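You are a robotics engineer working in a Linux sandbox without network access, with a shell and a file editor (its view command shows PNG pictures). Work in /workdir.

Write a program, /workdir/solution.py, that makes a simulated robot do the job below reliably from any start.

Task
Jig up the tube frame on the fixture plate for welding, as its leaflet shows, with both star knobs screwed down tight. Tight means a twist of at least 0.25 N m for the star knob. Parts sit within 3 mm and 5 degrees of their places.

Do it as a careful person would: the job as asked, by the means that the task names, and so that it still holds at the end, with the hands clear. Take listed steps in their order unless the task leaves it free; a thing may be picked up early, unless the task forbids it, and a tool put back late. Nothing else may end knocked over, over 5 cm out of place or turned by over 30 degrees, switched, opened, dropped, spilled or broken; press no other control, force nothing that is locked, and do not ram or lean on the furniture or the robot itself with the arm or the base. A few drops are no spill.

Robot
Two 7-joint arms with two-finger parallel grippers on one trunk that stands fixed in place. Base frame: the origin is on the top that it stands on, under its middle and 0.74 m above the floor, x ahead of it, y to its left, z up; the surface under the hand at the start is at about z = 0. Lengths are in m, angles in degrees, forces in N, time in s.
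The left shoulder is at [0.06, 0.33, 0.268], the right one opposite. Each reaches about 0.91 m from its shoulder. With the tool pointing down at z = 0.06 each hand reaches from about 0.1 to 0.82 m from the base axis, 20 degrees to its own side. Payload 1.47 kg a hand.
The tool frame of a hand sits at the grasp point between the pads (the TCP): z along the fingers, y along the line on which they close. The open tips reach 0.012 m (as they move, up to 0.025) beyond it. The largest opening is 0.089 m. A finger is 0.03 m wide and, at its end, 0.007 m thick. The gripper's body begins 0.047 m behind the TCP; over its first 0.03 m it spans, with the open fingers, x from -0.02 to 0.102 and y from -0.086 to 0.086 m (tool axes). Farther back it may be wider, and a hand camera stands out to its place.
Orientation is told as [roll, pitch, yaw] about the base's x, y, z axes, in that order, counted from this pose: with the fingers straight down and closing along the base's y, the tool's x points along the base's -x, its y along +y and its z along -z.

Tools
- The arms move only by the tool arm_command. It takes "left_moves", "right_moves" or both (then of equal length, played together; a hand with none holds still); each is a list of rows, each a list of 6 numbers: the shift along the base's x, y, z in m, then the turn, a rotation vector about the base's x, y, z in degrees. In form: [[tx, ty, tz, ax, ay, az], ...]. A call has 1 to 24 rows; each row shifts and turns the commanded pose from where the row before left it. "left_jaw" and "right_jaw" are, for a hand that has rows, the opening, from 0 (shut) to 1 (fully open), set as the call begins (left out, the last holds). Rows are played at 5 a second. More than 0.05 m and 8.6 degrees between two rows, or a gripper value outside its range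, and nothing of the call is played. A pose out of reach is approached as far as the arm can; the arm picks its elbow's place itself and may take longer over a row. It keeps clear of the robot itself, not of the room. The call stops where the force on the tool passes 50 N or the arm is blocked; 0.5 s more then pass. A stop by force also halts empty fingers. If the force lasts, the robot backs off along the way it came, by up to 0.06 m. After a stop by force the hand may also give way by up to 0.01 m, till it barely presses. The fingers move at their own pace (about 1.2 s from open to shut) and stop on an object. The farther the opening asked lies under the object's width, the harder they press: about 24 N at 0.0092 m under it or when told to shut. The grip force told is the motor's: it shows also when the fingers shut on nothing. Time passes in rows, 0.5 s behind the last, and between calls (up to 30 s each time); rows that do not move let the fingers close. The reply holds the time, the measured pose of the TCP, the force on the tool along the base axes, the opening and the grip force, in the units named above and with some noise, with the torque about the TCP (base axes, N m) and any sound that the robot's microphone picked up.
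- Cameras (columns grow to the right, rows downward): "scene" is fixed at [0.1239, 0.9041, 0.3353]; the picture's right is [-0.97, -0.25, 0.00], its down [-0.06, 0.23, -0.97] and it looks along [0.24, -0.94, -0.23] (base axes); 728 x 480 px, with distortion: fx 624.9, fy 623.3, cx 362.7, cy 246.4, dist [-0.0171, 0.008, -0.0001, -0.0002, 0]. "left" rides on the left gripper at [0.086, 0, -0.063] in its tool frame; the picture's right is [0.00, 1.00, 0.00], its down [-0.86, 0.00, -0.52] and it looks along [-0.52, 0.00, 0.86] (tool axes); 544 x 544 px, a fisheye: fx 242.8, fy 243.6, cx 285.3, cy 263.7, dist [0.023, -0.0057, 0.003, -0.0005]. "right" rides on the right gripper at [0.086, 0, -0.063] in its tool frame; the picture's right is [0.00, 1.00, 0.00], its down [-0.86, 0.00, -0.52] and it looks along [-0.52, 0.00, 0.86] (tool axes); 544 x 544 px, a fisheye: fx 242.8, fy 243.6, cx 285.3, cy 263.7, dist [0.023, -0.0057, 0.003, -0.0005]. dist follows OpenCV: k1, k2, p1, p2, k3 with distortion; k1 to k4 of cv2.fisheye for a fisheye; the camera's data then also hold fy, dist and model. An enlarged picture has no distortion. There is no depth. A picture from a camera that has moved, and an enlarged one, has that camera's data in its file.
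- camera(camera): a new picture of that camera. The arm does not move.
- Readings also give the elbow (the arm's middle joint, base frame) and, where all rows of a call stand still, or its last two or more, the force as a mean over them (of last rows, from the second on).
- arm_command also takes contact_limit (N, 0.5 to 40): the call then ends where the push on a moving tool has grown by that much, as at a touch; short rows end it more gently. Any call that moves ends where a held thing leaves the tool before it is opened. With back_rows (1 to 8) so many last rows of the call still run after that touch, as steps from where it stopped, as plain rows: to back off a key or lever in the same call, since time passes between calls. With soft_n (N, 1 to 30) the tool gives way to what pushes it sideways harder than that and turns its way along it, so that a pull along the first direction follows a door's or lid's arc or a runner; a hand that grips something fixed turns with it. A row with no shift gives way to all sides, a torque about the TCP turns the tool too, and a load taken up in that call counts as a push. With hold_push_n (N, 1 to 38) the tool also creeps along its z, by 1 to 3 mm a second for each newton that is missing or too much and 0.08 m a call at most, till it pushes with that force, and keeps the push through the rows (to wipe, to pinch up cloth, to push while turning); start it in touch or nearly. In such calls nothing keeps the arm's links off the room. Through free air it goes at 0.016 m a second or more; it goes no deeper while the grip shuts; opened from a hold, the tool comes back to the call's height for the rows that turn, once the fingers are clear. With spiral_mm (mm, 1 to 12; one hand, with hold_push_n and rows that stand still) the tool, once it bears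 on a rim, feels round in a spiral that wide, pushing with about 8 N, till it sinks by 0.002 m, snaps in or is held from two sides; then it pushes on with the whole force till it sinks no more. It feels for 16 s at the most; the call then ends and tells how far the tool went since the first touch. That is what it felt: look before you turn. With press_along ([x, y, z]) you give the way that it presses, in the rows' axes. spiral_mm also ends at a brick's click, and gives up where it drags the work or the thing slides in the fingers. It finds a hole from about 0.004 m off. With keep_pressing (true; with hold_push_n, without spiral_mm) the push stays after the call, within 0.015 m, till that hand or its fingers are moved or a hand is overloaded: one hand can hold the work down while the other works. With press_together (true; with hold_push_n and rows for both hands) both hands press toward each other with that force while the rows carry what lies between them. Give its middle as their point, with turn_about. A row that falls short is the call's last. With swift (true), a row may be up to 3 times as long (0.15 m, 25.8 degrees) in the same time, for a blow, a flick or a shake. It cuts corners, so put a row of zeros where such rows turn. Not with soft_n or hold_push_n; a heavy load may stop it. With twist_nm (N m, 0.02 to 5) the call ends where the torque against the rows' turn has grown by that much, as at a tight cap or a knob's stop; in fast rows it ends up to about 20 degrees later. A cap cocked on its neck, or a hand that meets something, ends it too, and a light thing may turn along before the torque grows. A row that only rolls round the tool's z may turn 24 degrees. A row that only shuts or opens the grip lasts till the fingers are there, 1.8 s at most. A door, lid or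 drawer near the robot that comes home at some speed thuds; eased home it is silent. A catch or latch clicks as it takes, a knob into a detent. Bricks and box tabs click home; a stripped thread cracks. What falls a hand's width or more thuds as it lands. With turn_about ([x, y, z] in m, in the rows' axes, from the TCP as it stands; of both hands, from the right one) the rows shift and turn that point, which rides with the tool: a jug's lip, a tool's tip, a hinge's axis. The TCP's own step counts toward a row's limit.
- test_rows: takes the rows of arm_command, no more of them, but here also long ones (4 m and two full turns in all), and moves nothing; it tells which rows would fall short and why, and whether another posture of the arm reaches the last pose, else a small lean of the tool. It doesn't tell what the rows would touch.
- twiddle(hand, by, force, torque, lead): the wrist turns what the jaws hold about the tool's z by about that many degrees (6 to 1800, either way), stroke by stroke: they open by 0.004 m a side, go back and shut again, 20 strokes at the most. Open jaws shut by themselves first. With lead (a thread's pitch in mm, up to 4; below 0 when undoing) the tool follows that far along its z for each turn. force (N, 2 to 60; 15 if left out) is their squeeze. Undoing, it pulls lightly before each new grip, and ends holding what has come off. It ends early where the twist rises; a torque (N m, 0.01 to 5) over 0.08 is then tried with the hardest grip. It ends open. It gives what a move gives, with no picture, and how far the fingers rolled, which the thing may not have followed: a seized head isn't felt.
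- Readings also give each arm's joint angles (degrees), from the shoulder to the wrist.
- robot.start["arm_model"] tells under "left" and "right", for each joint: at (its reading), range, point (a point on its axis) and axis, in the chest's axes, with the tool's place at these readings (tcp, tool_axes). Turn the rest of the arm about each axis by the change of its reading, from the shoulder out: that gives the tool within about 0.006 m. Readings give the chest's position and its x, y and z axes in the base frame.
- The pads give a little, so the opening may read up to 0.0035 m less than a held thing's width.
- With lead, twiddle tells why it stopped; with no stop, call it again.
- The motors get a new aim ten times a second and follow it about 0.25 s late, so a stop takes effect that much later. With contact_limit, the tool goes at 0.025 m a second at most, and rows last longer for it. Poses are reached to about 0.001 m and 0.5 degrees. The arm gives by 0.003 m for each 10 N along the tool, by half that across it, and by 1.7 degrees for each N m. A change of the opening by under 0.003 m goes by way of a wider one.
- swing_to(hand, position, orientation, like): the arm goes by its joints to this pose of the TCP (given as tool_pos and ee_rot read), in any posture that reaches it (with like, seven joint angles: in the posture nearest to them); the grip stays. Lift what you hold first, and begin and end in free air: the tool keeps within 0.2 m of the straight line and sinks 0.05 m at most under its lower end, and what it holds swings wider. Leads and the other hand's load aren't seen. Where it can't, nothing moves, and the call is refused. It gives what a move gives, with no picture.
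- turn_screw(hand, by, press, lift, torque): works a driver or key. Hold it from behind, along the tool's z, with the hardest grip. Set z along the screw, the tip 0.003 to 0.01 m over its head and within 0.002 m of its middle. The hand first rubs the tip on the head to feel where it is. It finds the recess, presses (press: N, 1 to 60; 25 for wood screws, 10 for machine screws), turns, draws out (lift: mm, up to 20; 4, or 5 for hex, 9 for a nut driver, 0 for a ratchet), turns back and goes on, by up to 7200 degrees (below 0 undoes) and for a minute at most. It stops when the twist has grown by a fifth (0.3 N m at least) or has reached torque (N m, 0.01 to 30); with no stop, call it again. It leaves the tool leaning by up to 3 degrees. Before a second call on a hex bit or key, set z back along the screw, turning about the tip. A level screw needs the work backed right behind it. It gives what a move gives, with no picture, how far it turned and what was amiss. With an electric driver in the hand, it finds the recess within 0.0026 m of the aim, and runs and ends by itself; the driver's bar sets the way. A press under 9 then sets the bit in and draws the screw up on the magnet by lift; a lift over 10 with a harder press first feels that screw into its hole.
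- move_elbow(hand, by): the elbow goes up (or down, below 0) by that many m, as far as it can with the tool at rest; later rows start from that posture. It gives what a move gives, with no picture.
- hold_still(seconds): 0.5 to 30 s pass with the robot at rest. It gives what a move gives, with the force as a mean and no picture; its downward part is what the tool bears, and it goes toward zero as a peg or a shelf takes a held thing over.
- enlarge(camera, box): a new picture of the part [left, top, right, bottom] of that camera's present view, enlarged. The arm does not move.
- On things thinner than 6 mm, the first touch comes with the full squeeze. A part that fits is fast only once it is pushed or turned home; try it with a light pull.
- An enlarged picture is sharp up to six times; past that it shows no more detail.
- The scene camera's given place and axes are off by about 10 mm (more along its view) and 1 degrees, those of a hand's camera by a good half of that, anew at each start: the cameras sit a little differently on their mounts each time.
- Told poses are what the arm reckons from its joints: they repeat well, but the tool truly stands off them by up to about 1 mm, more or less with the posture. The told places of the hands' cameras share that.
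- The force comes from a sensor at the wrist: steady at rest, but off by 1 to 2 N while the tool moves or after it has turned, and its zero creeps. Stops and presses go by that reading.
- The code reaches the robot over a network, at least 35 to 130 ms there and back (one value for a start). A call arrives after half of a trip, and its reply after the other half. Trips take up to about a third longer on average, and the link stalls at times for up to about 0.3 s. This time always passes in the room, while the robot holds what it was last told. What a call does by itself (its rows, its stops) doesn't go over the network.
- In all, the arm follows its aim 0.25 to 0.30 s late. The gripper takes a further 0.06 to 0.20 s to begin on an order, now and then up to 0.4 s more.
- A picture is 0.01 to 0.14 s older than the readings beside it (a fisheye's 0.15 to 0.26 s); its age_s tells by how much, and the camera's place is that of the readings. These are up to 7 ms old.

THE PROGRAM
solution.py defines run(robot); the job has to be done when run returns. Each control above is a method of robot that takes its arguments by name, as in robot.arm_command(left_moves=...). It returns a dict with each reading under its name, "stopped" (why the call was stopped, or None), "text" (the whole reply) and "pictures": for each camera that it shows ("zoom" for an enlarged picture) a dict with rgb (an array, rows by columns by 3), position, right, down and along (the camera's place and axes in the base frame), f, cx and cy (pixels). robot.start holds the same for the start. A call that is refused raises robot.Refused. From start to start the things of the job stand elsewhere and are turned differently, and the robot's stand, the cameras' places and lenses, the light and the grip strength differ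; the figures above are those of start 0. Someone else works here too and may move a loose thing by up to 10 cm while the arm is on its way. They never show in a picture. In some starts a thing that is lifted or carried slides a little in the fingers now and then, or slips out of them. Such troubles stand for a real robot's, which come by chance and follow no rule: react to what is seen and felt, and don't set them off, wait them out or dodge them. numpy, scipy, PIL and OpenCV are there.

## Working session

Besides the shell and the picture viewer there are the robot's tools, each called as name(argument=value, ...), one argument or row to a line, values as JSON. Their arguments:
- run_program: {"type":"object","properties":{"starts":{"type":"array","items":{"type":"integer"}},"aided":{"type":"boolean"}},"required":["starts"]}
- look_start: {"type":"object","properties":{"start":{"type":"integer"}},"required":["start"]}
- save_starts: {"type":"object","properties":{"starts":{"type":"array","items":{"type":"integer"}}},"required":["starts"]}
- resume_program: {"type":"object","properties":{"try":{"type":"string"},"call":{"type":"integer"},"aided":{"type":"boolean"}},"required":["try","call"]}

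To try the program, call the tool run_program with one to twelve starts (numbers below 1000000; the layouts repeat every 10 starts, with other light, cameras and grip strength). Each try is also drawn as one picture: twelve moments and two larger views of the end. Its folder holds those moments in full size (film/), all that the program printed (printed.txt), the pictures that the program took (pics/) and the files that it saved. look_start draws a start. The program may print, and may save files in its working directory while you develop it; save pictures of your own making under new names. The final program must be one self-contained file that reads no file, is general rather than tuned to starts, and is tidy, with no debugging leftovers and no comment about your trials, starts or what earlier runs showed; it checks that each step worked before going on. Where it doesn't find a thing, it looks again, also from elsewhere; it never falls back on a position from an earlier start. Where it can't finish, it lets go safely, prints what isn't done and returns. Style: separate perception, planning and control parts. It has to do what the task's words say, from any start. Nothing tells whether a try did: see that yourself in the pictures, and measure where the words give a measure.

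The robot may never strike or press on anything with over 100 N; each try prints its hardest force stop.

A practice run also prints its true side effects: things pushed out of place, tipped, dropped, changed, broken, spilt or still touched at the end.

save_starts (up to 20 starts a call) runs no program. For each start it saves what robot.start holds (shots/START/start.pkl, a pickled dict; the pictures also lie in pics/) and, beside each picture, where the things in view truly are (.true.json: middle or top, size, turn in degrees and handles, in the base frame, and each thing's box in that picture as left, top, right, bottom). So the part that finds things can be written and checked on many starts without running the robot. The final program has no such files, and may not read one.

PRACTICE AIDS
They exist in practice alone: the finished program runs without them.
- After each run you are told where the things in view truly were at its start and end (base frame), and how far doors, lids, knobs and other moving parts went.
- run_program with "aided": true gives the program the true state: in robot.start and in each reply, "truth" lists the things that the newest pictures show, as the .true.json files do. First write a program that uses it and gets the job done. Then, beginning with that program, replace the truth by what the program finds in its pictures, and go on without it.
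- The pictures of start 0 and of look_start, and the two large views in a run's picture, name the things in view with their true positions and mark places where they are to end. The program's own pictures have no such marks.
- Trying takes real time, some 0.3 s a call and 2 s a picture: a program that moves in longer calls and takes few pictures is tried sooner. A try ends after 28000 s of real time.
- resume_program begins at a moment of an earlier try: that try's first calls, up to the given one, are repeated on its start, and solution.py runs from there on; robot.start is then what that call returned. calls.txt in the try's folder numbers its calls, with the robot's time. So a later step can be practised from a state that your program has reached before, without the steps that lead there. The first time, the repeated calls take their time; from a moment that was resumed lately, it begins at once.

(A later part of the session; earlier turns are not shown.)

```bash
cd /workdir && cat src/b_perception.py
```

```text
# ======================================================================================
# Perception
# ======================================================================================

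LENS_HALF_ANGLE = 63.0


def camera_pose(picture):
    axes = np.array([picture["right"], picture["down"], picture["along"]], float).T
    pose = np.eye(4)
    pose[:3, :3] = Rotation.from_matrix(axes).as_matrix()
    pose[:3, 3] = picture["position"]
    return pose


def to_pixels(lens, points):
    """Project points given in the camera's frame."""
    x, y, z = points[..., 0], points[..., 1], points[..., 2]
    if lens.get("model") == "fisheye":
        off_axis = np.hypot(x, y) + 1e-12
        angle = np.arctan2(off_axis, z)
        scale = angle * np.polyval([*lens["dist"][::-1], 1.0], angle ** 2) / off_axis
    else:
        scale = 1 / np.maximum(z, 1e-6)
    return np.stack([lens["cx"] - 0.5 + lens["f"] * scale * x,
                     lens["cy"] - 0.5 + lens.get("fy", lens["f"]) * scale * y], -1)


class View:
    """A picture from a hand's camera, with the camera's place and the boxes that screen its view."""

    def __init__(self, picture, camera, tool, opening):
        self.lens = {key: value for key, value in picture.items() if key != "rgb"}
        self.image = np.asarray(picture["rgb"], np.float32)
        self.camera = camera
        self.screens = [(tool, box) for box in hand_boxes(opening)]
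        smooth = cv2.GaussianBlur(self.image, (0, 0), 0.8)
        slopes = np.linalg.norm(np.gradient(smooth, axis=0), axis=2)[self.image.max(2) > 25]
        self.faint_edge = max(2.0, 2.5 * float(np.percentile(slopes, 40)))

    def behind(self, screens):
        """The same view, known to be screened by more boxes."""
        view = copy.copy(self)
        view.screens = self.screens + screens
        return view

    def project(self, points):
        return to_pixels(self.lens, apply(inverse(self.camera), points))

    def colours(self, pixels):
        pixels = pixels.astype(np.float32)
        return cv2.remap(self.image, pixels[..., 0], pixels[..., 1], cv2.INTER_CUBIC,
                         borderMode=cv2.BORDER_REPLICATE)

    def shows(self, points):
        """Which points lie in the picture and not behind a screen."""
        local = apply(inverse(self.camera), points)
        pixels = to_pixels(self.lens, local)
        rows, columns = self.image.shape[:2]
        inside = np.all((pixels > 3) & (pixels < [columns - 4, rows - 4]), axis=-1)
        inside &= local[..., 2] > np.linalg.norm(local, axis=-1) * np.cos(np.radians(LENS_HALF_ANGLE))
        for pose, (low, high) in self.screens:
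            eye = (self.camera[:3, 3] - pose[:3, 3]) @ pose[:3, :3]
            per_ray = 1 / ((points - self.camera[:3, 3]) @ pose[:3, :3] + 1e-12)
            a, b = (low - 0.001 - eye) * per_ray, (high + 0.001 - eye) * per_ray
            enter, leave = np.minimum(a, b).max(-1), np.maximum(a, b).min(-1)
            inside &= ~((enter < leave) & (enter < 1) & (leave > 0))
        return inside

    def from_above(self, centre, reach, z, cell):
        """The level plane at z as a map (rows along y, columns along x): points, colours, validity."""
        steps = np.arange(-round(reach / cell), round(reach / cell) + 1) * cell
        x, y = np.meshgrid(centre[0] + steps, centre[1] + steps)
        points = np.stack([x, y, np.full_like(x, z)], -1)
        coarse = self.shows(points[::3, ::3]).astype(np.uint8)
        valid = cv2.resize(cv2.erode(coarse, np.ones((3, 3))), x.shape, interpolation=cv2.INTER_NEAREST)
        return points, self.colours(self.project(points)), valid > 0

    def pixels_per_metre(self, point):
        return self.lens["f"] / np.linalg.norm(point - self.camera[:3, 3])


def facing_edges(view, edges, pose):
    """The edge samples that a model turns toward the camera."""
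    to_eye = apply(inverse(pose), view.camera[:3, 3]) - edges["point"]
    facing = np.einsum("nfk,nk->fn", edges["faces"], to_eye) / np.linalg.norm(to_eye, axis=1)
    return edges[np.where(edges["smooth"], facing.prod(0) < 0, facing.max(0) > 0.2)]


def measure_edges(view, edges, pose, window):
    """Find the picture's edge near each visible edge sample, within `window` pixels.

    Returns the samples, the pixels found, the edges' normals and their strengths.
    """
    edges = facing_edges(view, edges, pose)
    edges = edges[view.shows(apply(pose, edges["point"]))]
    points = apply(pose, edges["point"])
    if not len(points):
        return edges, np.zeros((0, 2)), np.zeros((0, 2)), np.zeros(0)
    pixels = view.project(points)
    along = view.project(points + 1e-4 * edges["tangent"] @ pose[:3, :3].T) - pixels
    along /= np.linalg.norm(along, axis=1, keepdims=True) + 1e-12
    across = along[:, ::-1] * [1, -1]
    offsets = np.arange(-np.ceil(window) - 2, np.ceil(window) + 2.1, 0.5)
    line = pixels[:, None] + offsets[:, None] * across[:, None]
    profile = sum(view.colours(line + shift * along[:, None]) for shift in (-1, 0, 1)) / 3
    profile = cv2.GaussianBlur(profile, (7, 1), 1.2, borderType=cv2.BORDER_REPLICATE)
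    slope = np.linalg.norm(np.gradient(profile, 0.5, axis=1), axis=2)
    before, here, after = slope[:, :-2], slope[:, 1:-1], slope[:, 2:]
    offsets = offsets[1:-1]
    merit = np.sqrt(here) * np.exp(-(offsets / window) ** 2) * ((here >= before) & (here >= after))
    best = (np.arange(len(points)), merit.argmax(1))
    bend = np.minimum(before[best] - 2 * here[best] + after[best], -1e-6)
    offset = offsets[best[1]] + 0.5 * np.clip((before[best] - after[best]) / (2 * bend), -1, 1)
    return edges, pixels + offset[:, None] * across, across, here[best] * (merit[best] > 0)


@dataclass
class Fit:
    pose: np.ndarray
    support: float = 0.0  # mean share of each side that the pictures bear out
    weakest: float = 0.0  # that share for the worst side
    sides: float = 0.0    # share of the sides that are in view
    views: int = 0        # pictures that bear most of it out

    @property
    def sound(self):
        return self.support > 0.8 and self.weakest > 0.45 and self.sides > 0.7

    @property
    def merit(self):
        return (self.support + 0.3 * self.weakest) * min(1.0, self.sides + 0.25)


def fit_edges(views, edges, pose, freedom, slack=0.003, tolerance=0.0003):
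    """Move a model from `pose`, at most about `slack` off, onto the pictures' edges.

    `freedom` is the spread allowed in each of the model's own shifts (m) and turns (degrees).
    """
    spread = np.r_[freedom[:3], np.radians(freedom[3:])]
    step = np.zeros(6)

    def misses(step, found):
        moved = pose @ small_pose(step * spread)
        return np.concatenate([np.sum((view.project(apply(moved, samples["point"])) - pixels) * normals, 1)
                               for view, (samples, pixels, normals, _) in zip(views, found)])

    for narrowing in (1.0, 0.7, 0.45, 0.25, 0.1, 0.0, 0.0):
        moved = pose @ small_pose(step * spread)
        scales = [view.pixels_per_metre(moved[:3, 3]) for view in views]
        floors = [max(1.0, tolerance * scale) for scale in scales]
        windows = [max(1.8 * floor, narrowing * slack * scale) for floor, scale in zip(floors, scales)]
        found = [measure_edges(view, edges, moved, window) for view, window in zip(views, windows)]
        counts = [len(each[0]) for each in found]
        sides = np.concatenate([each[0]["side"] for each in found])
        if np.sum(sides >= 0) < 8:
            return Fit(moved)
        clear = np.concatenate([each[3] / view.faint_edge for view, each in zip(views, found)])
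        trust = np.clip(clear / 2, 0, 1) ** 2 * np.where(sides < 0, 0.3, 1.0)
        soft = np.repeat(windows, counts) / 3.5
        miss = misses(step, found)
        slopes = np.stack([(misses(step + 1e-3 * unit, found) - miss) / 1e-3 for unit in np.eye(6)], 1)
        change = np.zeros(6)
        for _ in range(4):
            weight = trust / (soft ** 2 + (miss + slopes @ change) ** 2)
            change = np.linalg.solve(slopes.T * weight @ slopes + np.eye(6), -slopes.T @ (weight * miss) - step)
        step = step + change
    borne_out = (np.abs(miss + slopes @ change) < np.repeat(floors, counts)) & (clear > 1)
    needed = edges["side"][edges["side"] >= 0]
    all_sides = np.flatnonzero(np.bincount(needed) > 2)
    shares = [borne_out[sides == side].mean() for side in all_sides if np.sum(sides == side) > 2] or [0.0]
    owners = np.repeat(np.arange(len(views)), counts)
    agreeing = sum(np.sum(borne_out & (owners == k) & (sides >= 0)) > 0.5 * np.sum((edges["side"] >= 0) & ~edges["smooth"])
                   for k in range(len(views)))
    return Fit(pose @ small_pose(step * spread), np.mean(shares), min(shares), len(shares) / len(all_sides), agreeing)


def refit(views, edges, pose, freedom, tries=16):
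    """Like fit_edges, but from other starts as well where the first leaves doubt."""
    best, chance = fit_edges(views, edges, pose, freedom), np.random.default_rng(0)
    for _ in range(tries):
        if best.support > 0.94:
            break
        step = chance.normal(size=6) * np.r_[freedom[:3], np.radians(freedom[3:])]
        fit = fit_edges(views, edges, pose @ small_pose(step), freedom)
        if fit.support * fit.sides > best.support * best.sides + 0.03:
            best = fit
    return best


def is_colour(name, colours):
    red, green, blue = np.moveaxis(colours, -1, 0) + 1
    if name == "steel":
        return (blue > 0.78 * red) & (blue > 70) & (green < 1.25 * red)
    if name == "red":
        return green < 0.55 * red
    if name == "yellow":
        return (np.minimum(red, green) - blue > 0.44 * np.maximum(red, green)) & (green > 60)
    if name == "paper":
        return (blue > 0.74 * np.maximum(red, green)) & (green > 90)
    return (blue > 0.75 * red) & (green < 1.2 * red) & (green < 100)


def edge_directions(colours):
    """Maps of the cosine and sine of twice the direction across edges; faint edges count nearly as strong ones."""
    along_y, along_x = np.gradient(cv2.GaussianBlur(colours, (0, 0), 0.7), axis=(0, 1))
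    xx, yy, xy = np.sum(along_x ** 2, 2), np.sum(along_y ** 2, 2), np.sum(along_x * along_y, 2)
    return [part / (xx + yy + 16) for part in (xx - yy, 2 * xy)]


def match_outlines(view, outlines, colour, yaws, centre, reach, z, cell, most):
    """Level poses at which the outlines run along edges and enclose the colour, best first."""
    points, colours, valid = view.from_above(centre, reach, z, cell)
    maps = [cv2.GaussianBlur(each * valid, (0, 0), 0.7) for each in edge_directions(colours)]
    maps.append(np.float32(is_colour(colour, colours) & valid))
    spots, normals, sides = (np.concatenate(part) for part in zip(*(walk_outline(o, 1.5 * cell) for o in outlines)))
    weights = np.bincount(sides)[sides] ** -0.6
    weights /= weights.sum()
    inner = (spots - 0.003 * normals)[::2]
    margin, size = int(np.linalg.norm(spots, axis=1).max() / cell) + 3, len(valid)
    maps = [np.pad(each, margin) for each in maps]

    def gather(image, places, factors):
        total = np.zeros((size, size), np.float32)
        for (i, j), factor in zip(np.rint(places / cell).astype(int) + margin, factors):
            cv2.scaleAdd(image[j:j + size, i:i + size], factor, total, dst=total)
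        return total

    best, best_yaw = np.zeros((size, size), np.float32), np.zeros((size, size))
    for yaw in yaws:
        turn = make_pose(yaw=yaw)[:2, :2].T
        twice = 2 * (np.arctan2(normals[:, 1], normals[:, 0]) + np.radians(yaw))
        score = gather(maps[0], spots @ turn, weights * np.cos(twice))
        score += gather(maps[1], spots @ turn, weights * np.sin(twice))
        score *= gather(maps[2], inner @ turn, np.full(len(inner), 1 / len(inner)))
        best_yaw[score > best] = yaw
        best = np.maximum(best, score)
    poses = []
    while len(poses) < most and best.max() > 0.25:
        j, i = np.unravel_index(best.argmax(), best.shape)
        poses.append(make_pose(*points[j, i], yaw=best_yaw[j, i]))
        covered = np.float32(0.7 * spots @ poses[-1][:2, :2].T / cell + [i, j])
        cv2.fillConvexPoly(best, np.rint(cv2.convexHull(covered)).astype(np.int32), 0)
    return poses


def yellow_discs(view, centre, reach, z, cell):
    """Round yellow patches on the level plane at z: (middle, radius)."""
    points, colours, valid = view.from_above(centre, reach, z, cell)
    patches = cv2.findContours(np.uint8(is_colour("yellow", colours) & valid), cv2.RETR_EXTERNAL, cv2.CHAIN_APPROX_NONE)
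    for patch in patches[0]:
        (i, j), radius = cv2.minEnclosingCircle(patch)
        if cv2.contourArea(patch) > 0.6 * np.pi * radius ** 2:
            yield points[0, 0] + [i * cell, j * cell, 0], radius * cell


def find_plate(view):
    """The plate's pose in one picture, by its rings and holes, or None."""
    discs = yellow_discs(view, view.camera[:2, 3], 0.5, PLATE_HEIGHT, 0.0015)
    seen = np.array([complex(*middle[:2]) for middle, radius in discs if abs(radius - RING_RADIUS) < 0.004])
    rings, matches = RINGS @ [1, 1j], []
    for (a, b), (p, q) in itertools.product(itertools.permutations(seen, 2), itertools.combinations(rings, 2)):
        turn = (b - a) / (q - p)
        if abs(abs(turn) - 1) < 0.12 and turn.real > 0:
            gaps = np.abs(a + turn * (rings[:, None] - p) - seen).min(1)
            matches.append((np.minimum(gaps, 0.015).sum(), a - turn * p, turn))
    for _, middle, turn in sorted(matches, key=lambda match: match[0])[:6]:
        pose = make_pose(middle.real, middle.imag, PLATE_HEIGHT, yaw=np.angle(turn, deg=True))
        pose = along_sight(view, pose, view.camera[2, 3] + (PLATE_HEIGHT - view.camera[2, 3]) / abs(turn))
        for slack in (0.006, 0.003):
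            fit = fit_edges([view], PLATE_EDGES, pose, (0.02, 0.02, 0.02, 3, 3, 5), slack)
            pose = fit.pose
        if fit.support > 0.6 and fit.views:
            return pose
    return None


def calibrate(views, plates):
    """From several views of the plate: the camera's true pose in its told one, and the plate's."""
    holes = [apply(plate, HOLES) for plate in plates]
    shown = [view.shows(points) for view, points in zip(views, holes)]
    pixels = [view.project(points[keep]) for view, points, keep in zip(views, holes, shown)]

    def misses(guess):
        error, plate = small_pose(guess[:6]), make_pose(*guess[6:9], yaw=np.degrees(guess[9]))
        return np.concatenate([
            (to_pixels(view.lens, apply(inverse(view.camera @ error) @ plate, HOLES[keep])) - seen).ravel()
            for view, keep, seen in zip(views, shown, pixels)])

    guess = np.r_[np.zeros(6), plates[0][:3, 3], np.radians(yaw_of(plates[0]))]
    result = least_squares(misses, guess, x_scale=0.001)
    plate = make_pose(*result.x[6:9], yaw=np.degrees(result.x[9]))
    return small_pose(result.x[:6]), plate


def find_leaflet_feet(views, plate):
    """Rows of (x, y): where the free table beyond the plate ends at the foot of a leaflet."""
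    ends = []
    for view in views:
        points, colours, valid = view.from_above(plate[:2, 3], 0.6, 0.0, 0.005)
        beyond = np.abs(points[0, :, 0] - plate[0, 3] - 0.27) < 0.13
        paper = cv2.morphologyEx(np.uint8(is_colour("paper", colours)), cv2.MORPH_OPEN, np.ones((5, 1))) > 0
        free = np.cumprod((valid & ~paper)[:, beyond], axis=1).sum(1)
        ends.append(points[0, beyond, 0][0] + 0.005 * (free - 1))
    return np.c_[minimum_filter1d(np.max(ends, axis=0), 3), points[:, 0, 1]]


def has_colour(view, kind, pose):
    """Whether the top face at this pose has the kind's colour."""
    points, normals, _ = walk_outline(kind.face, 0.003)
    points = apply(pose, np.c_[points - 0.003 * normals, np.zeros(len(points))])
    points = points[view.shows(points)]
    return len(points) > 0 and is_colour(kind.colour, view.colours(view.project(points)[None])).mean() > 0.6


# Freedoms of a fit: shifts along, then turns about, the thing's own axes.
ANY_HEIGHT = (0.01, 0.01, 0.01, 0.01, 0.01, 10)
AT_REST = (0.003, 0.003, 0.0003, 0.01, 0.01, 2)
IN_HAND = (0.004, 0.001, 0.002, 0.3, 2, 0.5)
SEATED = (0.002, 0.002, 0.001, 1, 1, 2)
ANY_WAY = (0.01, 0.01, 0.01, 15, 15, 15)
NEARLY_KNOWN = (0.001, 0.001, 0.001, 1, 1, 1)
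RECKONING = (0.001, 0.001, 0.001, 0.2, 0.2, 0.2)


def along_sight(view, pose, z):
    """The pose moved along the camera's line of sight to the height z."""
    eye, moved = view.camera[:3, 3], pose.copy()
    moved[:3, 3] = eye + (pose[:3, 3] - eye) * (z - eye[2]) / (pose[2, 3] - eye[2])
    return moved


def propose_parts(view, kind, centre, reach, z, most):
    """Rough poses of upright parts of a kind with their tops near the height z."""
    cell = 0.003 if kind.radius > 0.05 else 0.0015
    yaws = np.arange(0, 360 / kind.turns, np.degrees(1.5 * cell / kind.radius)) if kind.turns else [0.0]
    return match_outlines(view, [kind.face], kind.colour, yaws, centre, reach, z, cell, most)


def find_upright_pins(views, centre, reach):
    """Pins by their yellow caps, where two views agree on a cap's place and size."""
    rays = [(number, view.camera[:3, 3], middle - view.camera[:3, 3], radius) for number, view in enumerate(views)
            for middle, radius in yellow_discs(view, centre, reach, 0.05, 0.001) if 0.005 < radius < 0.011]
    caps = []
    for (a, eye_a, ray_a, size_a), (b, eye_b, ray_b, size_b) in itertools.combinations(rays, 2):
        spans = np.linalg.lstsq(np.c_[ray_a, -ray_b], eye_b - eye_a, rcond=None)[0]
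        ends = np.array([eye_a + spans[0] * ray_a, eye_b + spans[1] * ray_b])
        sized = np.all(np.abs(spans * [size_a, size_b] - 0.0073) < 0.0015)
        if a != b and sized and np.linalg.norm(ends[0] - ends[1]) < 0.002 and 0.04 < ends[0, 2] < 0.085:
            caps.append(ends.mean(0))
    found = []
    while caps:
        same = np.linalg.norm(np.array(caps) - caps[0], axis=1) < 0.008
        found.append(Fit(make_pose(*np.mean(np.array(caps)[same], axis=0)), 1.0, 1.0, 1.0, 2))
        caps = [cap for cap, taken in zip(caps, same) if not taken]
    return found


def find_parts(views, kind, centre, reach, floor):
    """Upright parts of a kind within `reach` of `centre`; two views or more fix their heights."""
    if kind is PIN:
        return find_upright_pins(views, centre, reach)
    found = []
    for view in views:
        for rough in propose_parts(view, kind, centre, reach, floor + kind.height, 8):
            if any(np.linalg.norm(along_sight(view, rough, f.pose[2, 3])[:2, 3] - f.pose[:2, 3]) < 0.012 for f in found):
                continue
            edges = kind.edges_at(rough)
            first = fit_edges([view], edges, rough, ANY_HEIGHT, 0.004)
            if first.support < 0.7:
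                continue
            for shift in (0, 0.006, -0.006, 0.012, -0.012):
                fit = fit_edges(views, edges, along_sight(view, first.pose, rough[2, 3] + shift), ANY_HEIGHT)
                if fit.sound and fit.views > 1 and has_colour(view, kind, fit.pose):
                    found.append(fit)
                    break
    return found


def distinct(parts_and_fits):
    """Of findings that share a spot, keep the best."""
    kept = []
    for part, _ in sorted(parts_and_fits, key=lambda pair: -pair[1].support - pair[1].weakest):
        if not any(other.holds(part.pose[:3, 3]) for other in kept):
            kept.append(part)
    return kept


class Relief:
    """A block of space over the table, with the edges (by direction) and colours that views agree on."""
    DIRECTIONS = 12
    TOP = 0.108
    SCALE = 250

    def __init__(self, views, colour, centre, reach, cell, known_edges, solids):
        self.step = np.array([cell, cell, 1.5 * cell])
        count = round(reach / cell)
        self.origin = np.r_[centre[:2] - count * cell, 0.0]
        self.shape = (int(self.TOP / self.step[2]) + 1, 2 * count + 1, 2 * count + 1)
        seen, cosine, sine, coloured = np.moveaxis(sum(self.sweep(view, colour, known_edges) for view in views), -1, 0)
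        weight = self.SCALE / np.maximum(seen, 2)
        points = self.origin + self.step * np.moveaxis(np.indices(self.shape)[::-1], 0, -1)
        for pose, (low, high) in solids:
            local = apply(inverse(pose), points)
            coloured[np.all((local > low + 0.002) & (local < high - 0.002), axis=-1)] = -2
        self.colour = np.int16(weight * coloured).ravel()
        self.edges = [np.int16(weight * (x * cosine + y * sine)).ravel() for x, y in circle(1, self.DIRECTIONS)]

    def sweep(self, view, colour, known_edges):
        """One view's share: its maps, less the edges of known things, drawn along its rays through the block."""
        eye, cell, z = view.camera[:3, 3], self.step[0] / 2, 0.03
        reach = cell * (self.shape[1] - 1)
        points, colours, valid = view.from_above(self.origin[:2] + reach, 1.3 * reach + 0.02, z, cell)
        fresh = np.ones(valid.shape, np.float32)
        for edges, pose in known_edges:
            edges = facing_edges(view, edges, pose)
            rays = apply(pose, edges["point"][:, None] + edges["tangent"][:, None] * [[-0.002], [0.002]]) - eye
            lines = (eye + rays * (z - eye[2]) / rays[..., 2:] - points[0, 0])[..., :2] / cell
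            cv2.polylines(fresh, np.rint(lines).astype(np.int32), False, 0.0, 3)
        maps = [cv2.GaussianBlur(-fresh * each, (0, 0), 1.5) for each in edge_directions(colours)]
        maps = np.float32(np.dstack([valid, *maps, is_colour(colour, colours)]) * valid[..., None])
        levels = []
        for height in np.arange(self.shape[0]) * self.step[2]:
            scale = (eye[2] - z) / (eye[2] - height)
            corner = (eye + scale * (self.origin - eye) - points[0, 0])[:2] / cell
            levels.append(cv2.warpAffine(maps, np.c_[2 * scale * np.eye(2), corner], self.shape[1:],
                                         flags=cv2.WARP_INVERSE_MAP | cv2.INTER_LINEAR))
        return np.array(levels)

    def matches(self, kind, lie, most):
        """The best places and turns about the vertical for a part that lies one way up: (score, pose)."""
        edges = kind.edges_at(lie)
        edges = edges[(edges["side"] >= 0) & (~edges["smooth"] | ((edges["faces"] @ lie[2, :3]).prod(1) < 0))]
        shares = np.cumsum(np.bincount(edges["side"])[edges["side"]] ** -0.5)
        edges = edges[np.searchsorted(shares, np.linspace(0.01, 0.99, 48) * shares[-1])]
        cloud = apply(lie, kind.cloud - kind.middle)
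        lie = make_pose(z=-cloud[:, 2].min()) @ lie @ make_pose(*-kind.middle)
        levels, rows = self.shape[0] - int(np.ptp(cloud[:, 2]) / self.step[2]) - 2, self.shape[1]
        margin = int(np.linalg.norm(cloud[:, :2], axis=1).max() / self.step[0]) + 2
        first = margin * (rows + 1)
        best, best_yaw = np.zeros((2, max(levels, 1) * rows * rows - 2 * first), np.float32)

        def gather(volumes, points):
            total = np.zeros(len(best), np.int16)
            for volume, start in zip(volumes, first + np.rint(points / self.step).astype(int) @ [1, rows, rows * rows]):
                total += volume[start:start + len(best)]
            return total / np.float32(self.SCALE * len(points))

        period = 360 if abs(lie[2, 2]) < 0.999 else 360 / (kind.turns or 360)
        for yaw in np.arange(0, period * (levels > 0), np.degrees(1.5 / margin)):
            pose = make_pose(yaw=yaw) @ lie
            along = edges["tangent"] @ pose[:2, :3].T @ [1, 1j]
            directions = np.rint(np.angle(along) / np.pi * self.DIRECTIONS).astype(int) % self.DIRECTIONS
            coloured = gather(itertools.repeat(self.colour), apply(pose, kind.core[::len(kind.core) // 8]))
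            score = gather([self.edges[k] for k in directions], apply(pose, edges["point"]))
            score *= np.maximum(0.2 + 0.8 * coloured, 0)
            np.putmask(best_yaw, score > best, yaw)
            np.maximum(best, score, out=best)
        best, best_yaw = (np.pad(each, first).reshape(-1, rows, rows)[:, margin:-margin, margin:-margin]
                          for each in (best, best_yaw))
        found, apart = [], int(0.012 / self.step[0])
        while len(found) < most and best.max() > 0:
            k, j, i = peak = np.unravel_index(best.argmax(), best.shape)
            spot = self.origin + self.step * [i + margin, j + margin, k]
            found.append((best[peak], make_pose(*spot, yaw=best_yaw[peak]) @ lie))
            best[:, max(0, j - apart):j + apart + 1, max(0, i - apart):i + apart + 1] = 0
        return found


def lies(kind):
    """The ways up in which a part may come to rest, level or leaning."""
    if kind.is_long:
        rolls = range(0 if kind is BAR else -90, 91, 30)
        return [make_pose(roll=roll, pitch=pitch) for roll in rolls for pitch in (0, 6, 12, 18, 25)]
    if kind is GUSSET:
        return [make_pose(roll=roll, pitch=pitch) for roll in range(-90, 91, 18) for pitch in (0, 12, 24, 38, 52)]
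    return [make_pose(roll=roll) @ make_pose(yaw=spin) for roll in range(0, 181 if kind.shank else 91, 15)
            for spin in ((0, 17, 34) if kind is KNOB and roll % 180 else (0,))]


def look_alikes(kind, pose):
    """Poses that are easily mistaken for the given one."""
    turns = [make_pose(roll=roll, yaw=yaw) for roll in range(0, 360, 90 if kind in TUBES else 180) for yaw in (0, 180)]
    turns += [make_pose(yaw=yaw) for yaw in (13, 26, 39) if kind is KNOB]
    return [pose @ make_pose(*kind.middle) @ turn @ make_pose(*-kind.middle) for turn in turns]


def colour_share(views, kind, pose):
    """How much of a part at this pose has its kind's colour."""
    points = apply(pose, kind.core)
    shown = [view.shows(points) for view in views]
    coloured = [is_colour(kind.colour, view.colours(view.project(points)[None]))[0] for view in views]
    return np.sum(np.logical_and(shown, coloured)) / max(1, np.sum(shown))


def find_strays(views, kind, centre, reach, known_edges, solids, hints=()):
    """Fits of parts of a kind that may lie any way up within `reach` of `centre`, best first."""
    cell = float(np.clip(kind.radius / 12, 0.002, 0.004))
    relief = Relief(views, kind.colour, centre, reach + kind.span + 3 * cell, cell,
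                    known_edges, solids)
    matches = sorted((match for lie in lies(kind) for match in relief.matches(kind, lie, 10)), key=lambda match: -match[0])
    views = [view.behind(solids[:1]) for view in views]

    def refine(poses):
        fits = (fit_edges(views, kind.edges_at(pose), pose, ANY_WAY, 0.004, 0.0005) for pose in poses)
        fits = (fit_edges(views, kind.edges_at(fit.pose), fit.pose, ANY_WAY, 0.002, 0.0005) for fit in fits if fit.support > 0.5)
        return [fit for fit in fits if fit.sides > 0.6 and colour_share(views, kind, fit.pose) > 0.3]

    def best_apart(fits):
        kept = []
        for fit in sorted(fits, key=lambda fit: -fit.merit):
            if not any(Part(kind, other.pose).holds(apply(fit.pose, kind.middle), 0.008) for other in kept):
                kept.append(fit)
        return kept

    fits = best_apart(refine([*hints, *(pose for _, pose in matches[:150 if not hints else 60])]))[:5]
    return best_apart(fits + refine(pose for fit in fits for pose in look_alikes(kind, fit.pose)))


def fit_in_hand(views, kind, expected, tool):
    """A held part's pose; it may have slid or turned between the pads."""
    edges = kind.edges_at(np.eye(4))
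    best = fit_edges(views, edges, expected, IN_HAND)
    pads = tool @ make_pose(z=finger_reach(kind.width) - 0.008)
    for turn, out, across in itertools.product((0, 3, -3, 6, -6, 10, -10, 15, -15), (0, 0.004), (0, 0.004, -0.004, 0.009, -0.009)):
        if best.support > 0.95:
            break
        fit = fit_edges(views, edges, pads @ make_pose(across, 0, out, pitch=turn) @ inverse(pads) @ expected, IN_HAND)
        if fit.merit > best.merit + 0.02:
            best = fit
    return best
```

```bash
cd /workdir && cat src/c_planning.py
```

```text
# ======================================================================================
# Planning
# ======================================================================================

YAW_RANGE = {"left": (-50, 300), "right": (-300, 50)}
OUTWARD = {"left": 1, "right": -1}
ROBOT_POSTS = ((0.06, 0.33), (0.06, -0.33), (-0.01, 0.0))  # both arms' feet and the trunk
FINGER_GAP = 0.003       # beside a part, as the fingers come down
LEAST_GAP = 0.0018       # the same where room is short
RELEASE_GAP = 0.002      # beside a part, as they let go
GUSSET_SETBACK = 0.017   # a gusset is set down this far short of its corner, which has no room for a finger
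TRAVEL_HEIGHT = 0.103    # of the lowest point of the hand and its load
KIT_REACH = 0.47         # to either side of the plate; what lies farther belongs to other kits
TOLERANCE = 0.002        # of a seated part
MOST_LEAN = 62           # of the hand, from straight down


def misplacement(place, pose):
    """How far a pose is from a place: in metres, and in degrees of turn or tilt."""
    offset = inverse(place.pose) @ pose
    turn = abs(wrap(yaw_of(offset), 360 / place.kind.turns)) if place.kind.turns in (1, 2) else 0
    return np.linalg.norm(offset[:3, 3]), max(turn, tilt_of(offset))


def sits_at(place, pose, tolerance):
    distance, angle = misplacement(place, pose)
    return distance < tolerance and angle < (4 if place.kind.turns else 8)


def before_corner(gusset, place):
    """Whether a gusset lies so that a push brings it home."""
    offset = inverse(place.pose) @ gusset.pose
    x, y, z = offset[:3, 3]
    return abs(x) < 0.007 and -GUSSET_SETBACK - 0.012 < y < 0.003 and abs(z) < 0.003 and misplacement(place, gusset.pose)[1] < 15


def on_stud(knob, place):
    x, y, z = (inverse(place.pose) @ knob.pose)[:3, 3]
    return np.hypot(x, y) < 0.0025 and z < KNOB.entry + 0.003 and tilt_of(knob.pose) < 10


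class Bench:
    """What is known of the table: the plate, what stands fixed, and where each part is."""

    def __init__(self, plate):
        self.plate = plate
        self.places = [Part(place.kind, plate @ place.pose) for place in leaflet_places()]
        self.studs = [(plate @ make_pose(*stud), STUD_BOX) for stud in STUDS]
        self.fixed = np.zeros((0, 3))
        self.seated = {}     # place: the part there, as seen
        self.loose = []
        self.last_seen = {}  # kind: where to begin the search for a part that is lacking
        self.tolerance = TOLERANCE

    def map_fixed_things(self, leaflet_feet):
        """Points on the plate and its studs, the racks, the robot's posts, the leaning leaflets and behind them."""
        studs = [cover(circle(radius) + stud, z) for stud in STUDS
                 for radius, z in ((0.0081, 0.005), (0.005, 0.015), (0.005, 0.03), (0.005, STUD_HEIGHT))]
        clouds = [apply(self.plate, np.vstack([cover(PLATE_OUTLINE, 0, 0.005), *studs]))]
        for kinds, along, across, z in RACK_BOARDS:
            racked = [part.pose[:2, 3] for part in self.loose if part.kind in kinds
                      and abs(part.pose[2, 3] - part.kind.height - RACK_FLOORS[part.kind]) < 0.004]
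            if len(racked) > 1:
                middle, size, turn = cv2.minAreaRect(np.float32(racked) * 1000)
                outline = rectangle(max(size) / 1000 + 2 * along, min(size) / 1000 + 2 * across)
                board = make_pose(*np.divide(middle, 1000), yaw=turn + 90 * (size[0] < size[1]))
                clouds.append(apply(board, cover(outline, z, 0.005)))
        back = leaflet_feet[:, 0].max()
        for z in np.arange(0.003, 0.26, 0.008):
            clouds += [np.c_[circle(0.063, 48) + post, np.full(48, z)] for post in ROBOT_POSTS]
            clouds.append(np.c_[np.minimum(leaflet_feet[:, 0] + 0.72 * z, back), leaflet_feet[:, 1],
                                np.full(len(leaflet_feet), z)])
        self.fixed = np.vstack(clouds)

    def parts(self, but=None):
        return [part for part in [*self.seated.values(), *self.loose] if part is not but]

    def obstacles(self, but=None):
        return np.vstack([self.fixed] + [part.cloud for part in self.parts(but)])

    def screens(self, above=0.0):
        """The boxes of the studs, and of the parts that rise above a height."""
        return self.studs + [part.screen for part in self.parts() if part.cloud[:, 2].max() > above]

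    def lacks(self, kind):
        return sum(place.kind is kind for place in self.places) > sum(part.kind is kind for part in self.parts())

    def uppermost(self, part):
        """The top of the pile that a part lies under, or else the part itself."""
        cloud = part.cloud
        below = cKDTree(cloud[:, :2])
        for other in self.parts(part):
            over = other.cloud[below.query(other.cloud[:, :2])[0] < 0.002]
            if len(over) and over[:, 2].min() > cloud[cKDTree(over[:, :2]).query(cloud[:, :2])[0] < 0.004, 2].mean():
                return self.uppermost(other) if other.middle[2] > part.middle[2] else other
        return part

    def known_edges(self):
        return [(PLATE_EDGES, self.plate)] + [(part.kind.edges_at(part.pose), part.pose) for part in self.parts()]

    def side_of(self, point):
        return "left" if point[1] > self.plate[1, 3] else "right"

    def is_new(self, part):
        """Whether a finding belongs to this kit and is none of the known parts."""
        return (abs(part.middle[1] - self.plate[1, 3]) < KIT_REACH
                and not any(other.holds(part.middle) for other in self.parts()))

    def note(self, part):
        """File a part that was seen; a knob is seated only once it has been found tight."""
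        part = part.right_way_up()
        for place in self.places:
            if place.kind is part.kind is not KNOB and place not in self.seated and sits_at(place, part.pose, self.tolerance):
                self.seated[place] = part
                return
        self.loose.append(part)

    def forget(self, part):
        self.loose = [other for other in self.loose if other is not part]
        self.seated = {place: other for place, other in self.seated.items() if other is not part}

    def lose(self, part):
        self.forget(part)
        self.last_seen[part.kind] = part.middle

    def next_place(self):
        return next((place for place in self.places if place not in self.seated), None)

    def part_for(self, place):
        """The loose part to take next: one on the way to this place, else what lies on top or nearest."""
        def rank(part):
            begun = before_corner if part.kind is GUSSET else on_stud
            claims = [other for other in self.places if other.kind is part.kind and other not in self.seated
                      and part.kind in (GUSSET, KNOB) and begun(part, other)]
            nearness = np.linalg.norm(part.middle[:2] - self.plate[:2, 3]) - 10 * part.cloud[:, 2].max()
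            return place not in claims, len(claims), nearness
        return min((part for part in self.loose if part.kind is place.kind), key=rank, default=None)


# ---- room for the hand


def hand_space(opening):
    return np.vstack([hand_boxes(opening), CAMERA_AND_WRIST])


def height_over_table(tool, opening):
    """The heights of the lowest points of the fingers and of the rest of the hand."""
    boxes = hand_space(opening)
    lowest = apply(tool, corners(boxes))[..., 2].min(1)
    finger = boxes[:, 1, 2] > 0
    return lowest[finger].min(), lowest[~finger].min()


def clearance(tool, opening, obstacles):
    """The hand's gap to the table and the obstacles, leaving aside what the finger tips at most graze."""
    tips, rest = height_over_table(tool, opening)
    gap = min(0.02, rest, tips if tips < -0.001 else 1)
    local = apply(inverse(tool), obstacles[obstacles[:, 2] > min(tips + 0.001, rest - 0.01)])
    local = local[np.all((local > [-0.08, -0.115, -0.35]) & (local < [0.125, 0.115, 0.045]), axis=1)]
    for low, high in hand_space(opening):
        beyond = np.maximum(low - local, local - high)
        gap = (np.linalg.norm(np.maximum(beyond, 0), axis=1) + np.minimum(beyond.max(1), 0)).min(initial=gap)
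    return gap


def crowding(tool, opening, obstacles):
    """What it costs to have the hand here; without end where it does not fit."""
    gap = clearance(tool, opening, obstacles)
    return np.inf if gap < -0.0011 else (max(0.0, 0.008 - gap) / 0.001) ** 2


def opening_for(width, tool, obstacles):
    """An opening that shares the room beside a part between both faces of the fingers."""
    room = FINGER_GAP + clearance(tool, width + 2 * FINGER_GAP, obstacles)
    return width + 2 * np.clip(room / 2, LEAST_GAP, FINGER_GAP)


def stances_for(tool, side):
    """The stances that give a tool pose within the wrist's range."""
    low, high = YAW_RANGE[side]
    if tilt_of(tool @ FINGERS_DOWN) > MOST_LEAN or abs(tool[2, 1]) > 0.72:
        return []
    stance = stance_of(tool, (low + high) / 2)
    return [stance] if low <= stance[5] <= high else []


# ---- grasps and transfers


@dataclass
class Grasp:
    """A hold on a part: the tool's pose in the part's frame, and the width between the pads."""
    kind: Kind
    tool: np.ndarray
    width: float

    @property
    def load(self):
        """The part's points in the tool's frame."""
        return apply(inverse(self.tool), self.kind.cloud)

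    def depth(self, stance):
        """How far the hand must back off from this stance for its finger tips to be clear of the part."""
        way = (backed(stance, 1.0) - stance)[:3] @ tool_pose(stance)[:3, :3]
        tips = np.array([[x, 0, finger_reach(self.width)] for x in (-0.0155, 0.0155)])
        return (self.load[np.abs(self.load[:, 0]) < 0.04] @ way).max() - (tips @ way).min()


@dataclass
class Transfer:
    grasp: Grasp
    take: np.ndarray
    put: np.ndarray


def alike(part):
    """The poses in which a part looks the same."""
    count = part.kind.turns or 24
    return [part.pose @ make_pose(yaw=360 * k / count) for k in range(count)]


def grasp_at(kind, tips, width):
    """The grasp with the finger tips at a pose whose z points back along the hand."""
    centred = make_pose(y=kind.outline[:, 1].max() - kind.width / 2)
    return Grasp(kind, centred @ tips @ make_pose(z=finger_reach(width)) @ FINGERS_DOWN, width)


def plain_grasps(kind, farthest=0.05):
    """Grasps from above a part, each with what it costs in steadiness."""
    shifts = [shift for shift in (0, 0.018, 0.036, 0.05, 0.065, 0.08) if shift <= min(farthest, kind.radius - 0.03)] or [0]
    leans = (0, 12, -12, 24, -24, 36, -36) if kind.is_long else (0,)
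    for shift, lean, turn in itertools.product({*shifts, *np.negative(shifts)}, leans, (0, 180) if kind.turns % 2 else (0,)):
        depth = kind.grip_depth - 0.0155 * abs(np.sin(np.radians(lean)))
        tips = make_pose(shift, 0, -depth, pitch=lean, yaw=turn)
        yield grasp_at(kind, tips, kind.width), 200 * abs(shift) + 0.8 * abs(lean)


def swivelling_grasps(kind, tilt):
    """Grasps of a round part that turn it about the jaws' line, upright or first onto its side: (grasp, lie, cost)."""
    pitches = (0, 90, -90) if tilt > 100 else (0,)
    for lean, pitch, deep, across, turn in itertools.product(range(-180, 180, 10), pitches, (0.007, 0.004),
                                                             (0, 0.005, -0.005, 0.01, -0.01), (0, 180) if kind.turns else (0,)):
        if abs(wrap(lean + pitch)) <= MOST_LEAN:
            tips = make_pose(z=-kind.height / 2, pitch=lean) @ make_pose(across, 0, -deep, yaw=turn)
            cost = 0.6 * abs(pitch) + 600 * abs(across) - 1000 * deep + 0.007 * wrap(lean + pitch) ** 2
            yield grasp_at(kind, tips, kind.width), make_pose(pitch=pitch), cost


def toppling_grasps(kind):
    """Grasps of a flat part on edge, which is then leant over until it falls flat: (grasp, lie, cost)."""
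    roll = max(42, np.degrees(np.arctan2(kind.height, kind.width)) + 9)
    shifts = (0, 0.02, -0.02, 0.04, -0.04, 0.06, -0.06) if kind.is_long else (0,)
    spins = range(0, 360 if kind.turns else 1, 180 if kind.is_long else 15)
    for shift, spin, bite, turn, way in itertools.product(shifts, spins, (0.0095, 0.0065), (0, 180), (1, -1)):
        edge = make_pose(shift, 0, -kind.height / 2, roll=90, yaw=spin)
        local = apply(inverse(edge), kind.cloud)
        top = local[np.abs(local[:, 0]) < 0.012, 2].max()
        grasp = grasp_at(kind, edge @ make_pose(z=top - bite, yaw=turn), kind.height)
        yield grasp, tool_pose([0, 0, 0, way * roll, 0, 0]) @ inverse(grasp.tool), 300 * abs(shift) - 2000 * bite


def takes(part, grasp, obstacles, side, shunned):
    """The stances in which a grasp can be had on a part, each with its cost."""
    for pose in alike(part):
        tool = pose @ grasp.tool
        tries = sum(np.linalg.norm(tool[:3, 3] - other[:3, 3]) < 0.006
                    and np.all(np.abs(np.sum(tool * other, 0)[1:3]) > 0.97) for other in shunned)
        for stance in stances_for(tool, side):
            cost = crowding(tool, grasp.width + 2 * FINGER_GAP, obstacles) if tries < 2 else np.inf
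            slant = abs(stance[3]) + (0 if part.kind.is_long else 0.007 * stance[4] ** 2)
            if cost < np.inf:
                yield cost + 25 * tries + slant, stance


def plan_transfers(part, place, obstacles, side, yaw, shunned):
    """Ways to move a part straight to its place, best first."""
    kind, options = part.kind, []
    for grasp, cost in plain_grasps(kind):
        puts = [(crowding(pose @ grasp.tool, kind.width + 2 * RELEASE_GAP - 0.001, obstacles), stance)
                for pose in alike(place) for stance in stances_for(pose @ grasp.tool, side)]
        for (take_cost, take), (put_cost, put) in itertools.product(takes(part, grasp, obstacles, side, shunned), puts):
            turning = 0.02 * (abs(take[5] - yaw) + abs(put[5] - take[5]))
            if kind is KNOB:  # leave the wrist room to start the thread
                turning += 0.2 * (YAW_RANGE[side][1] - put[5])
            options.append((cost + take_cost + put_cost + turning, Transfer(grasp, take, put)))
    return [transfer for cost, transfer in sorted(options, key=lambda option: option[0]) if cost < np.inf]


def on_table(grasp, lie):
    """The tool's pose when the part rests on the table, this way up, with its middle over the origin."""
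    cloud = apply(lie, grasp.kind.cloud)
    middle = apply(lie, grasp.kind.middle)
    return make_pose(-middle[0], -middle[1], -cloud[:, 2].min()) @ lie @ grasp.tool


def free_puts(grasp, lie, start, plate, obstacles, side):
    """Stances that set a held part on a free spot of the table, this way up: the nearest for each turn of the hand."""
    tool, options = on_table(grasp, lie), []
    footprint = apply(tool, grasp.load)[::4]
    taken = cKDTree(obstacles[:, :2])
    spots = np.array(list(itertools.product(np.arange(0.12, 0.52, 0.02), plate[1, 3] + np.arange(-0.3, 0.31, 0.02))))
    spots = spots[(OUTWARD[side] * spots[:, 1] > -0.08) & (np.linalg.norm(np.abs(spots) - ROBOT_POSTS[0], axis=1) > 0.16)]
    spots = spots[np.argsort(np.linalg.norm(spots - start[:2], axis=1))]
    low, high = YAW_RANGE[side]
    for yaw in range(low + 20, high, 30):
        turn = make_pose(yaw=yaw - yaw_of(tool @ FINGERS_DOWN))
        gaps = taken.query(spots[:, None] + apply(turn, footprint)[:, :2], distance_upper_bound=0.04)[0].min(1)
        for spot in spots[gaps > 0.028]:
            pose = make_pose(*spot) @ turn @ tool
            wrist_aside = abs(apply(pose, [0, 0, -0.15])[1] - plate[1, 3])
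            if wrist_aside < 0.34 and clearance(pose, grasp.width + 2 * RELEASE_GAP, obstacles[obstacles[:, 2] > 0]) > 0.004:
                options.append((100 * np.linalg.norm(spot - start[:2]) + 0.1 * abs(yaw - start[5]), stance_of(pose, yaw)))
                break
    return [stance for _, stance in sorted(options, key=lambda option: option[0])]


def plan_set_asides(part, plate, obstacles, side, yaw, shunned):
    """Ways to set a part that lies awkwardly on a free spot, more nearly upright; best first."""
    kind, options = part.kind, []
    ways = [(grasp, np.eye(4), cost) for grasp, cost in plain_grasps(kind, kind.radius)]
    ways += swivelling_grasps(kind, tilt_of(part.pose)) if kind.shank else toppling_grasps(kind)
    for grasp, lie, cost in ways:
        tips, rest = height_over_table(on_table(grasp, lie), grasp.width + 2 * RELEASE_GAP)
        if tips > -0.001 and rest > 0.005:
            cost += 1000 * max(0.0, 0.015 - rest)
            options += [(cost + take_cost + 0.02 * abs(take[5] - yaw), grasp, lie, take)
                        for take_cost, take in takes(part, grasp, obstacles, side, shunned)]
    tried = []
    for _, grasp, lie, take in sorted(options, key=lambda option: option[0]):
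        turn = np.r_[take[3:], stance_of(lie @ grasp.tool, 0)[3:5]]
        if len(tried) < 12 and all(np.abs(turn - other).max() > 8 for other in tried):
            tried.append(turn)
            yield from (Transfer(grasp, take, put) for put in free_puts(grasp, lie, take, plate, obstacles, side))


def plan_drags(part, obstacles, side, yaw, earlier):
    """Ways to drag a part into more room under shut fingers, best first: (first stance, last stance)."""
    cloud = part.cloud
    central = cloud[np.linalg.norm(cloud[:, :2] - part.middle[:2], axis=1) < 0.008]
    top = np.r_[part.middle[:2], central[:, 2].max() + finger_reach(0)]
    beside = obstacles[obstacles[:, 2] > cloud[:, 2].min() + 0.003]
    walls, options = cKDTree(beside[:, :2]), []

    def room(shift):
        gaps = np.minimum(walls.query(cloud[::3, :2] + shift)[0], 0.025)
        return gaps.min(), gaps.mean()

    least = min(room(0)[0], 0.004) - 0.001
    for way in circle(1, 24):
        for length in np.arange(0.005, 0.151, 0.005):
            nearest, mean = room(way * length)
            if nearest < least or top[0] + way[0] * length < 0.1:
                break
            repeats = sum(np.linalg.norm(first[:2] - top[:2]) < 0.01 and np.dot(last[:2] - first[:2], way) > 0
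                          for first, last in earlier)
            if length > 0.012:
                options.append((0.06 * length + 0.02 * repeats - nearest - mean, way * length))
    low, high = YAW_RANGE[side]
    for _, shift in sorted(options, key=lambda option: option[0])[:60]:
        stances = [np.r_[top, 0, 0, turn] for turn in range(low + 5, high, 15)]
        costs = [sum(crowding(tool_pose(stance + np.r_[share * shift, 0, 0, 0, 0]), 0, obstacles)
                     for share in (0, 0.3, 0.6, 1)) + 0.02 * abs(stance[5] - yaw) for stance in stances]
        yield from ((stances[k], stances[k] + np.r_[shift, 0, 0, 0, 0]) for k in np.argsort(costs)[:3] if costs[k] < np.inf)


def plan_gusset_push(gusset, place, obstacles, side, yaw):
    """Ways to push a gusset home with shut fingers, best first: (first stance, last stance)."""
    behind, options = GUSSET.outline[:, 1].min() - 0.007, []
    for across, turn in itertools.product((-0.009, -0.006, 0.006, 0.009), (0, 180)):
        z = finger_reach(0) - GUSSET.grip_depth + 0.001
        level = make_pose(*gusset.pose[:3, 3], yaw=yaw_of(gusset.pose))
        first = level @ make_pose(across, behind - 0.003, z, yaw=turn) @ FINGERS_DOWN
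        last = place.pose @ make_pose(across, behind + 0.004, z, yaw=turn) @ FINGERS_DOWN
        options += [(crowding(first, 0, obstacles) + 0.02 * abs(stance[5] - yaw), stance, stance_of(last, stance[5]))
                    for stance in stances_for(first, side)]
    return [option[1:] for option in sorted(options, key=lambda option: option[0]) if option[0] < np.inf]


# ---- ways through the air


def descent(goal, place):
    """Stances that lower a part to its goal in short legs; a tube keeps off the pins till the last."""
    legs = [raised(goal, place.kind.entry + height) for height in (0.009, 0.0065, 0.004, 0.0015)]
    if place.kind in TUBES:
        inward = np.r_[place.pose[:3, 1] * 0.0003, 0, 0, 0]
        legs += [raised(goal, height) for height in (0.0215, 0.012, 0.003)]
        return [leg + inward for leg in legs] + [raised(goal, -0.001) - inward]
    return legs + [raised(goal, -0.001)]


def aloft(stance, points=HAND_CORNERS):
    """The stance at travelling height, for these points of the hand and its load."""
    return raised(stance, TRAVEL_HEIGHT - apply(tool_pose(stance), points)[:, 2].min())


def route(start, end):
    """The way of an empty hand: up to travelling height, across, and down."""
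    return [aloft(stance) for stance in (start, end) if stance[2] < aloft(stance)[2] - 0.003] + [end]


def carrying_route(grasp, start, end, bench):
    """The way of a loaded hand; it turns where the hand and the part have room to swing."""
    points = np.vstack([HAND_CORNERS, grasp.load[::5]])
    height = max(aloft(stance, points)[2] for stance in np.linspace(start, end, 7))
    first, last = (raised(stance, height - stance[2]) for stance in (start, end))
    halfway, centre = (first[:3] + last[:3]) / 2, np.r_[bench.plate[:2, 3], height]
    turns = ([np.r_[halfway, first[3:]]], [np.r_[halfway, last[3:]]], [np.r_[centre, first[3:]], np.r_[centre, last[3:]]])
    tall = cKDTree(bench.fixed[bench.fixed[:, 2] > TRAVEL_HEIGHT - 0.02])

    def room(way):
        stances = np.vstack([np.linspace(a, b, 10) for a, b in zip(way, way[1:])])
        return min(0.015, tall.query([apply(tool_pose(stance), points) for stance in stances], distance_upper_bound=0.02)[0].min())

    return max(([first, *turn, last] for turn in turns), key=room) + [end]


# ---- places to look from


def calibration_stances(plate, side):
    """Stances whose cameras see the whole plate from different sides and slants."""
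    stances = []
    for pitch, yaw in ((25, 0), (0, 90), (25, 90), (0, 180)):
        offset = make_pose(yaw=OUTWARD[side] * yaw)[:3, 0] * (0.045 - 0.0015 * pitch)
        stances.append(np.r_[plate[:3, 3] + offset + [0, 0, 0.16], 0, pitch, OUTWARD[side] * yaw])
    return stances


def survey_stances(plate, side):
    """Stances that look over the table on one side of the plate."""
    x, y = plate[:2, 3]
    return [np.array([x + dx, y + OUTWARD[side] * dy, 0.2, 0, 0, 0])
            for dx, dy in ((-0.03, 0.17), (0.14, 0.17), (0.14, 0.32), (0.0, 0.34))]


def viewing_stances(eye, obstacles, side, yaw):
    """Stances with room around them that put the hand's camera at a point, the least turn first."""
    low, high = YAW_RANGE[side]
    for turn in sorted([yaw, *range(low + 5, high, 45)], key=lambda turn: abs(turn - yaw)):
        stance = np.r_[eye - apply(tool_pose([0, 0, 0, 0, 0, turn]), CAMERA_PLACE), 0, 0, turn]
        if clearance(tool_pose(stance), FULL_OPENING, obstacles) > 0.015:
            yield stance


def eyes_around(spot, radius, height, count=4):
    return [np.r_[spot[:2] + offset, height] for offset in circle(radius, 2 * count)[1::2]]


def search_spots(plate, last_seen):
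    """The spot where a part was last, then spots all over the kit's part of the table, the nearest first."""
    spots = [np.r_[x, plate[1, 3] + y, 0.03] for x in (0.19, 0.43) for y in (-0.32, -0.11, 0.11, 0.32)]
    return [last_seen, *sorted(spots, key=lambda spot: np.linalg.norm(spot - last_seen))]


def rest_stance(plate, side):
    return np.array([0.36, plate[1, 3] + OUTWARD[side] * 0.4, 0.28, 0, 0, 0])
```

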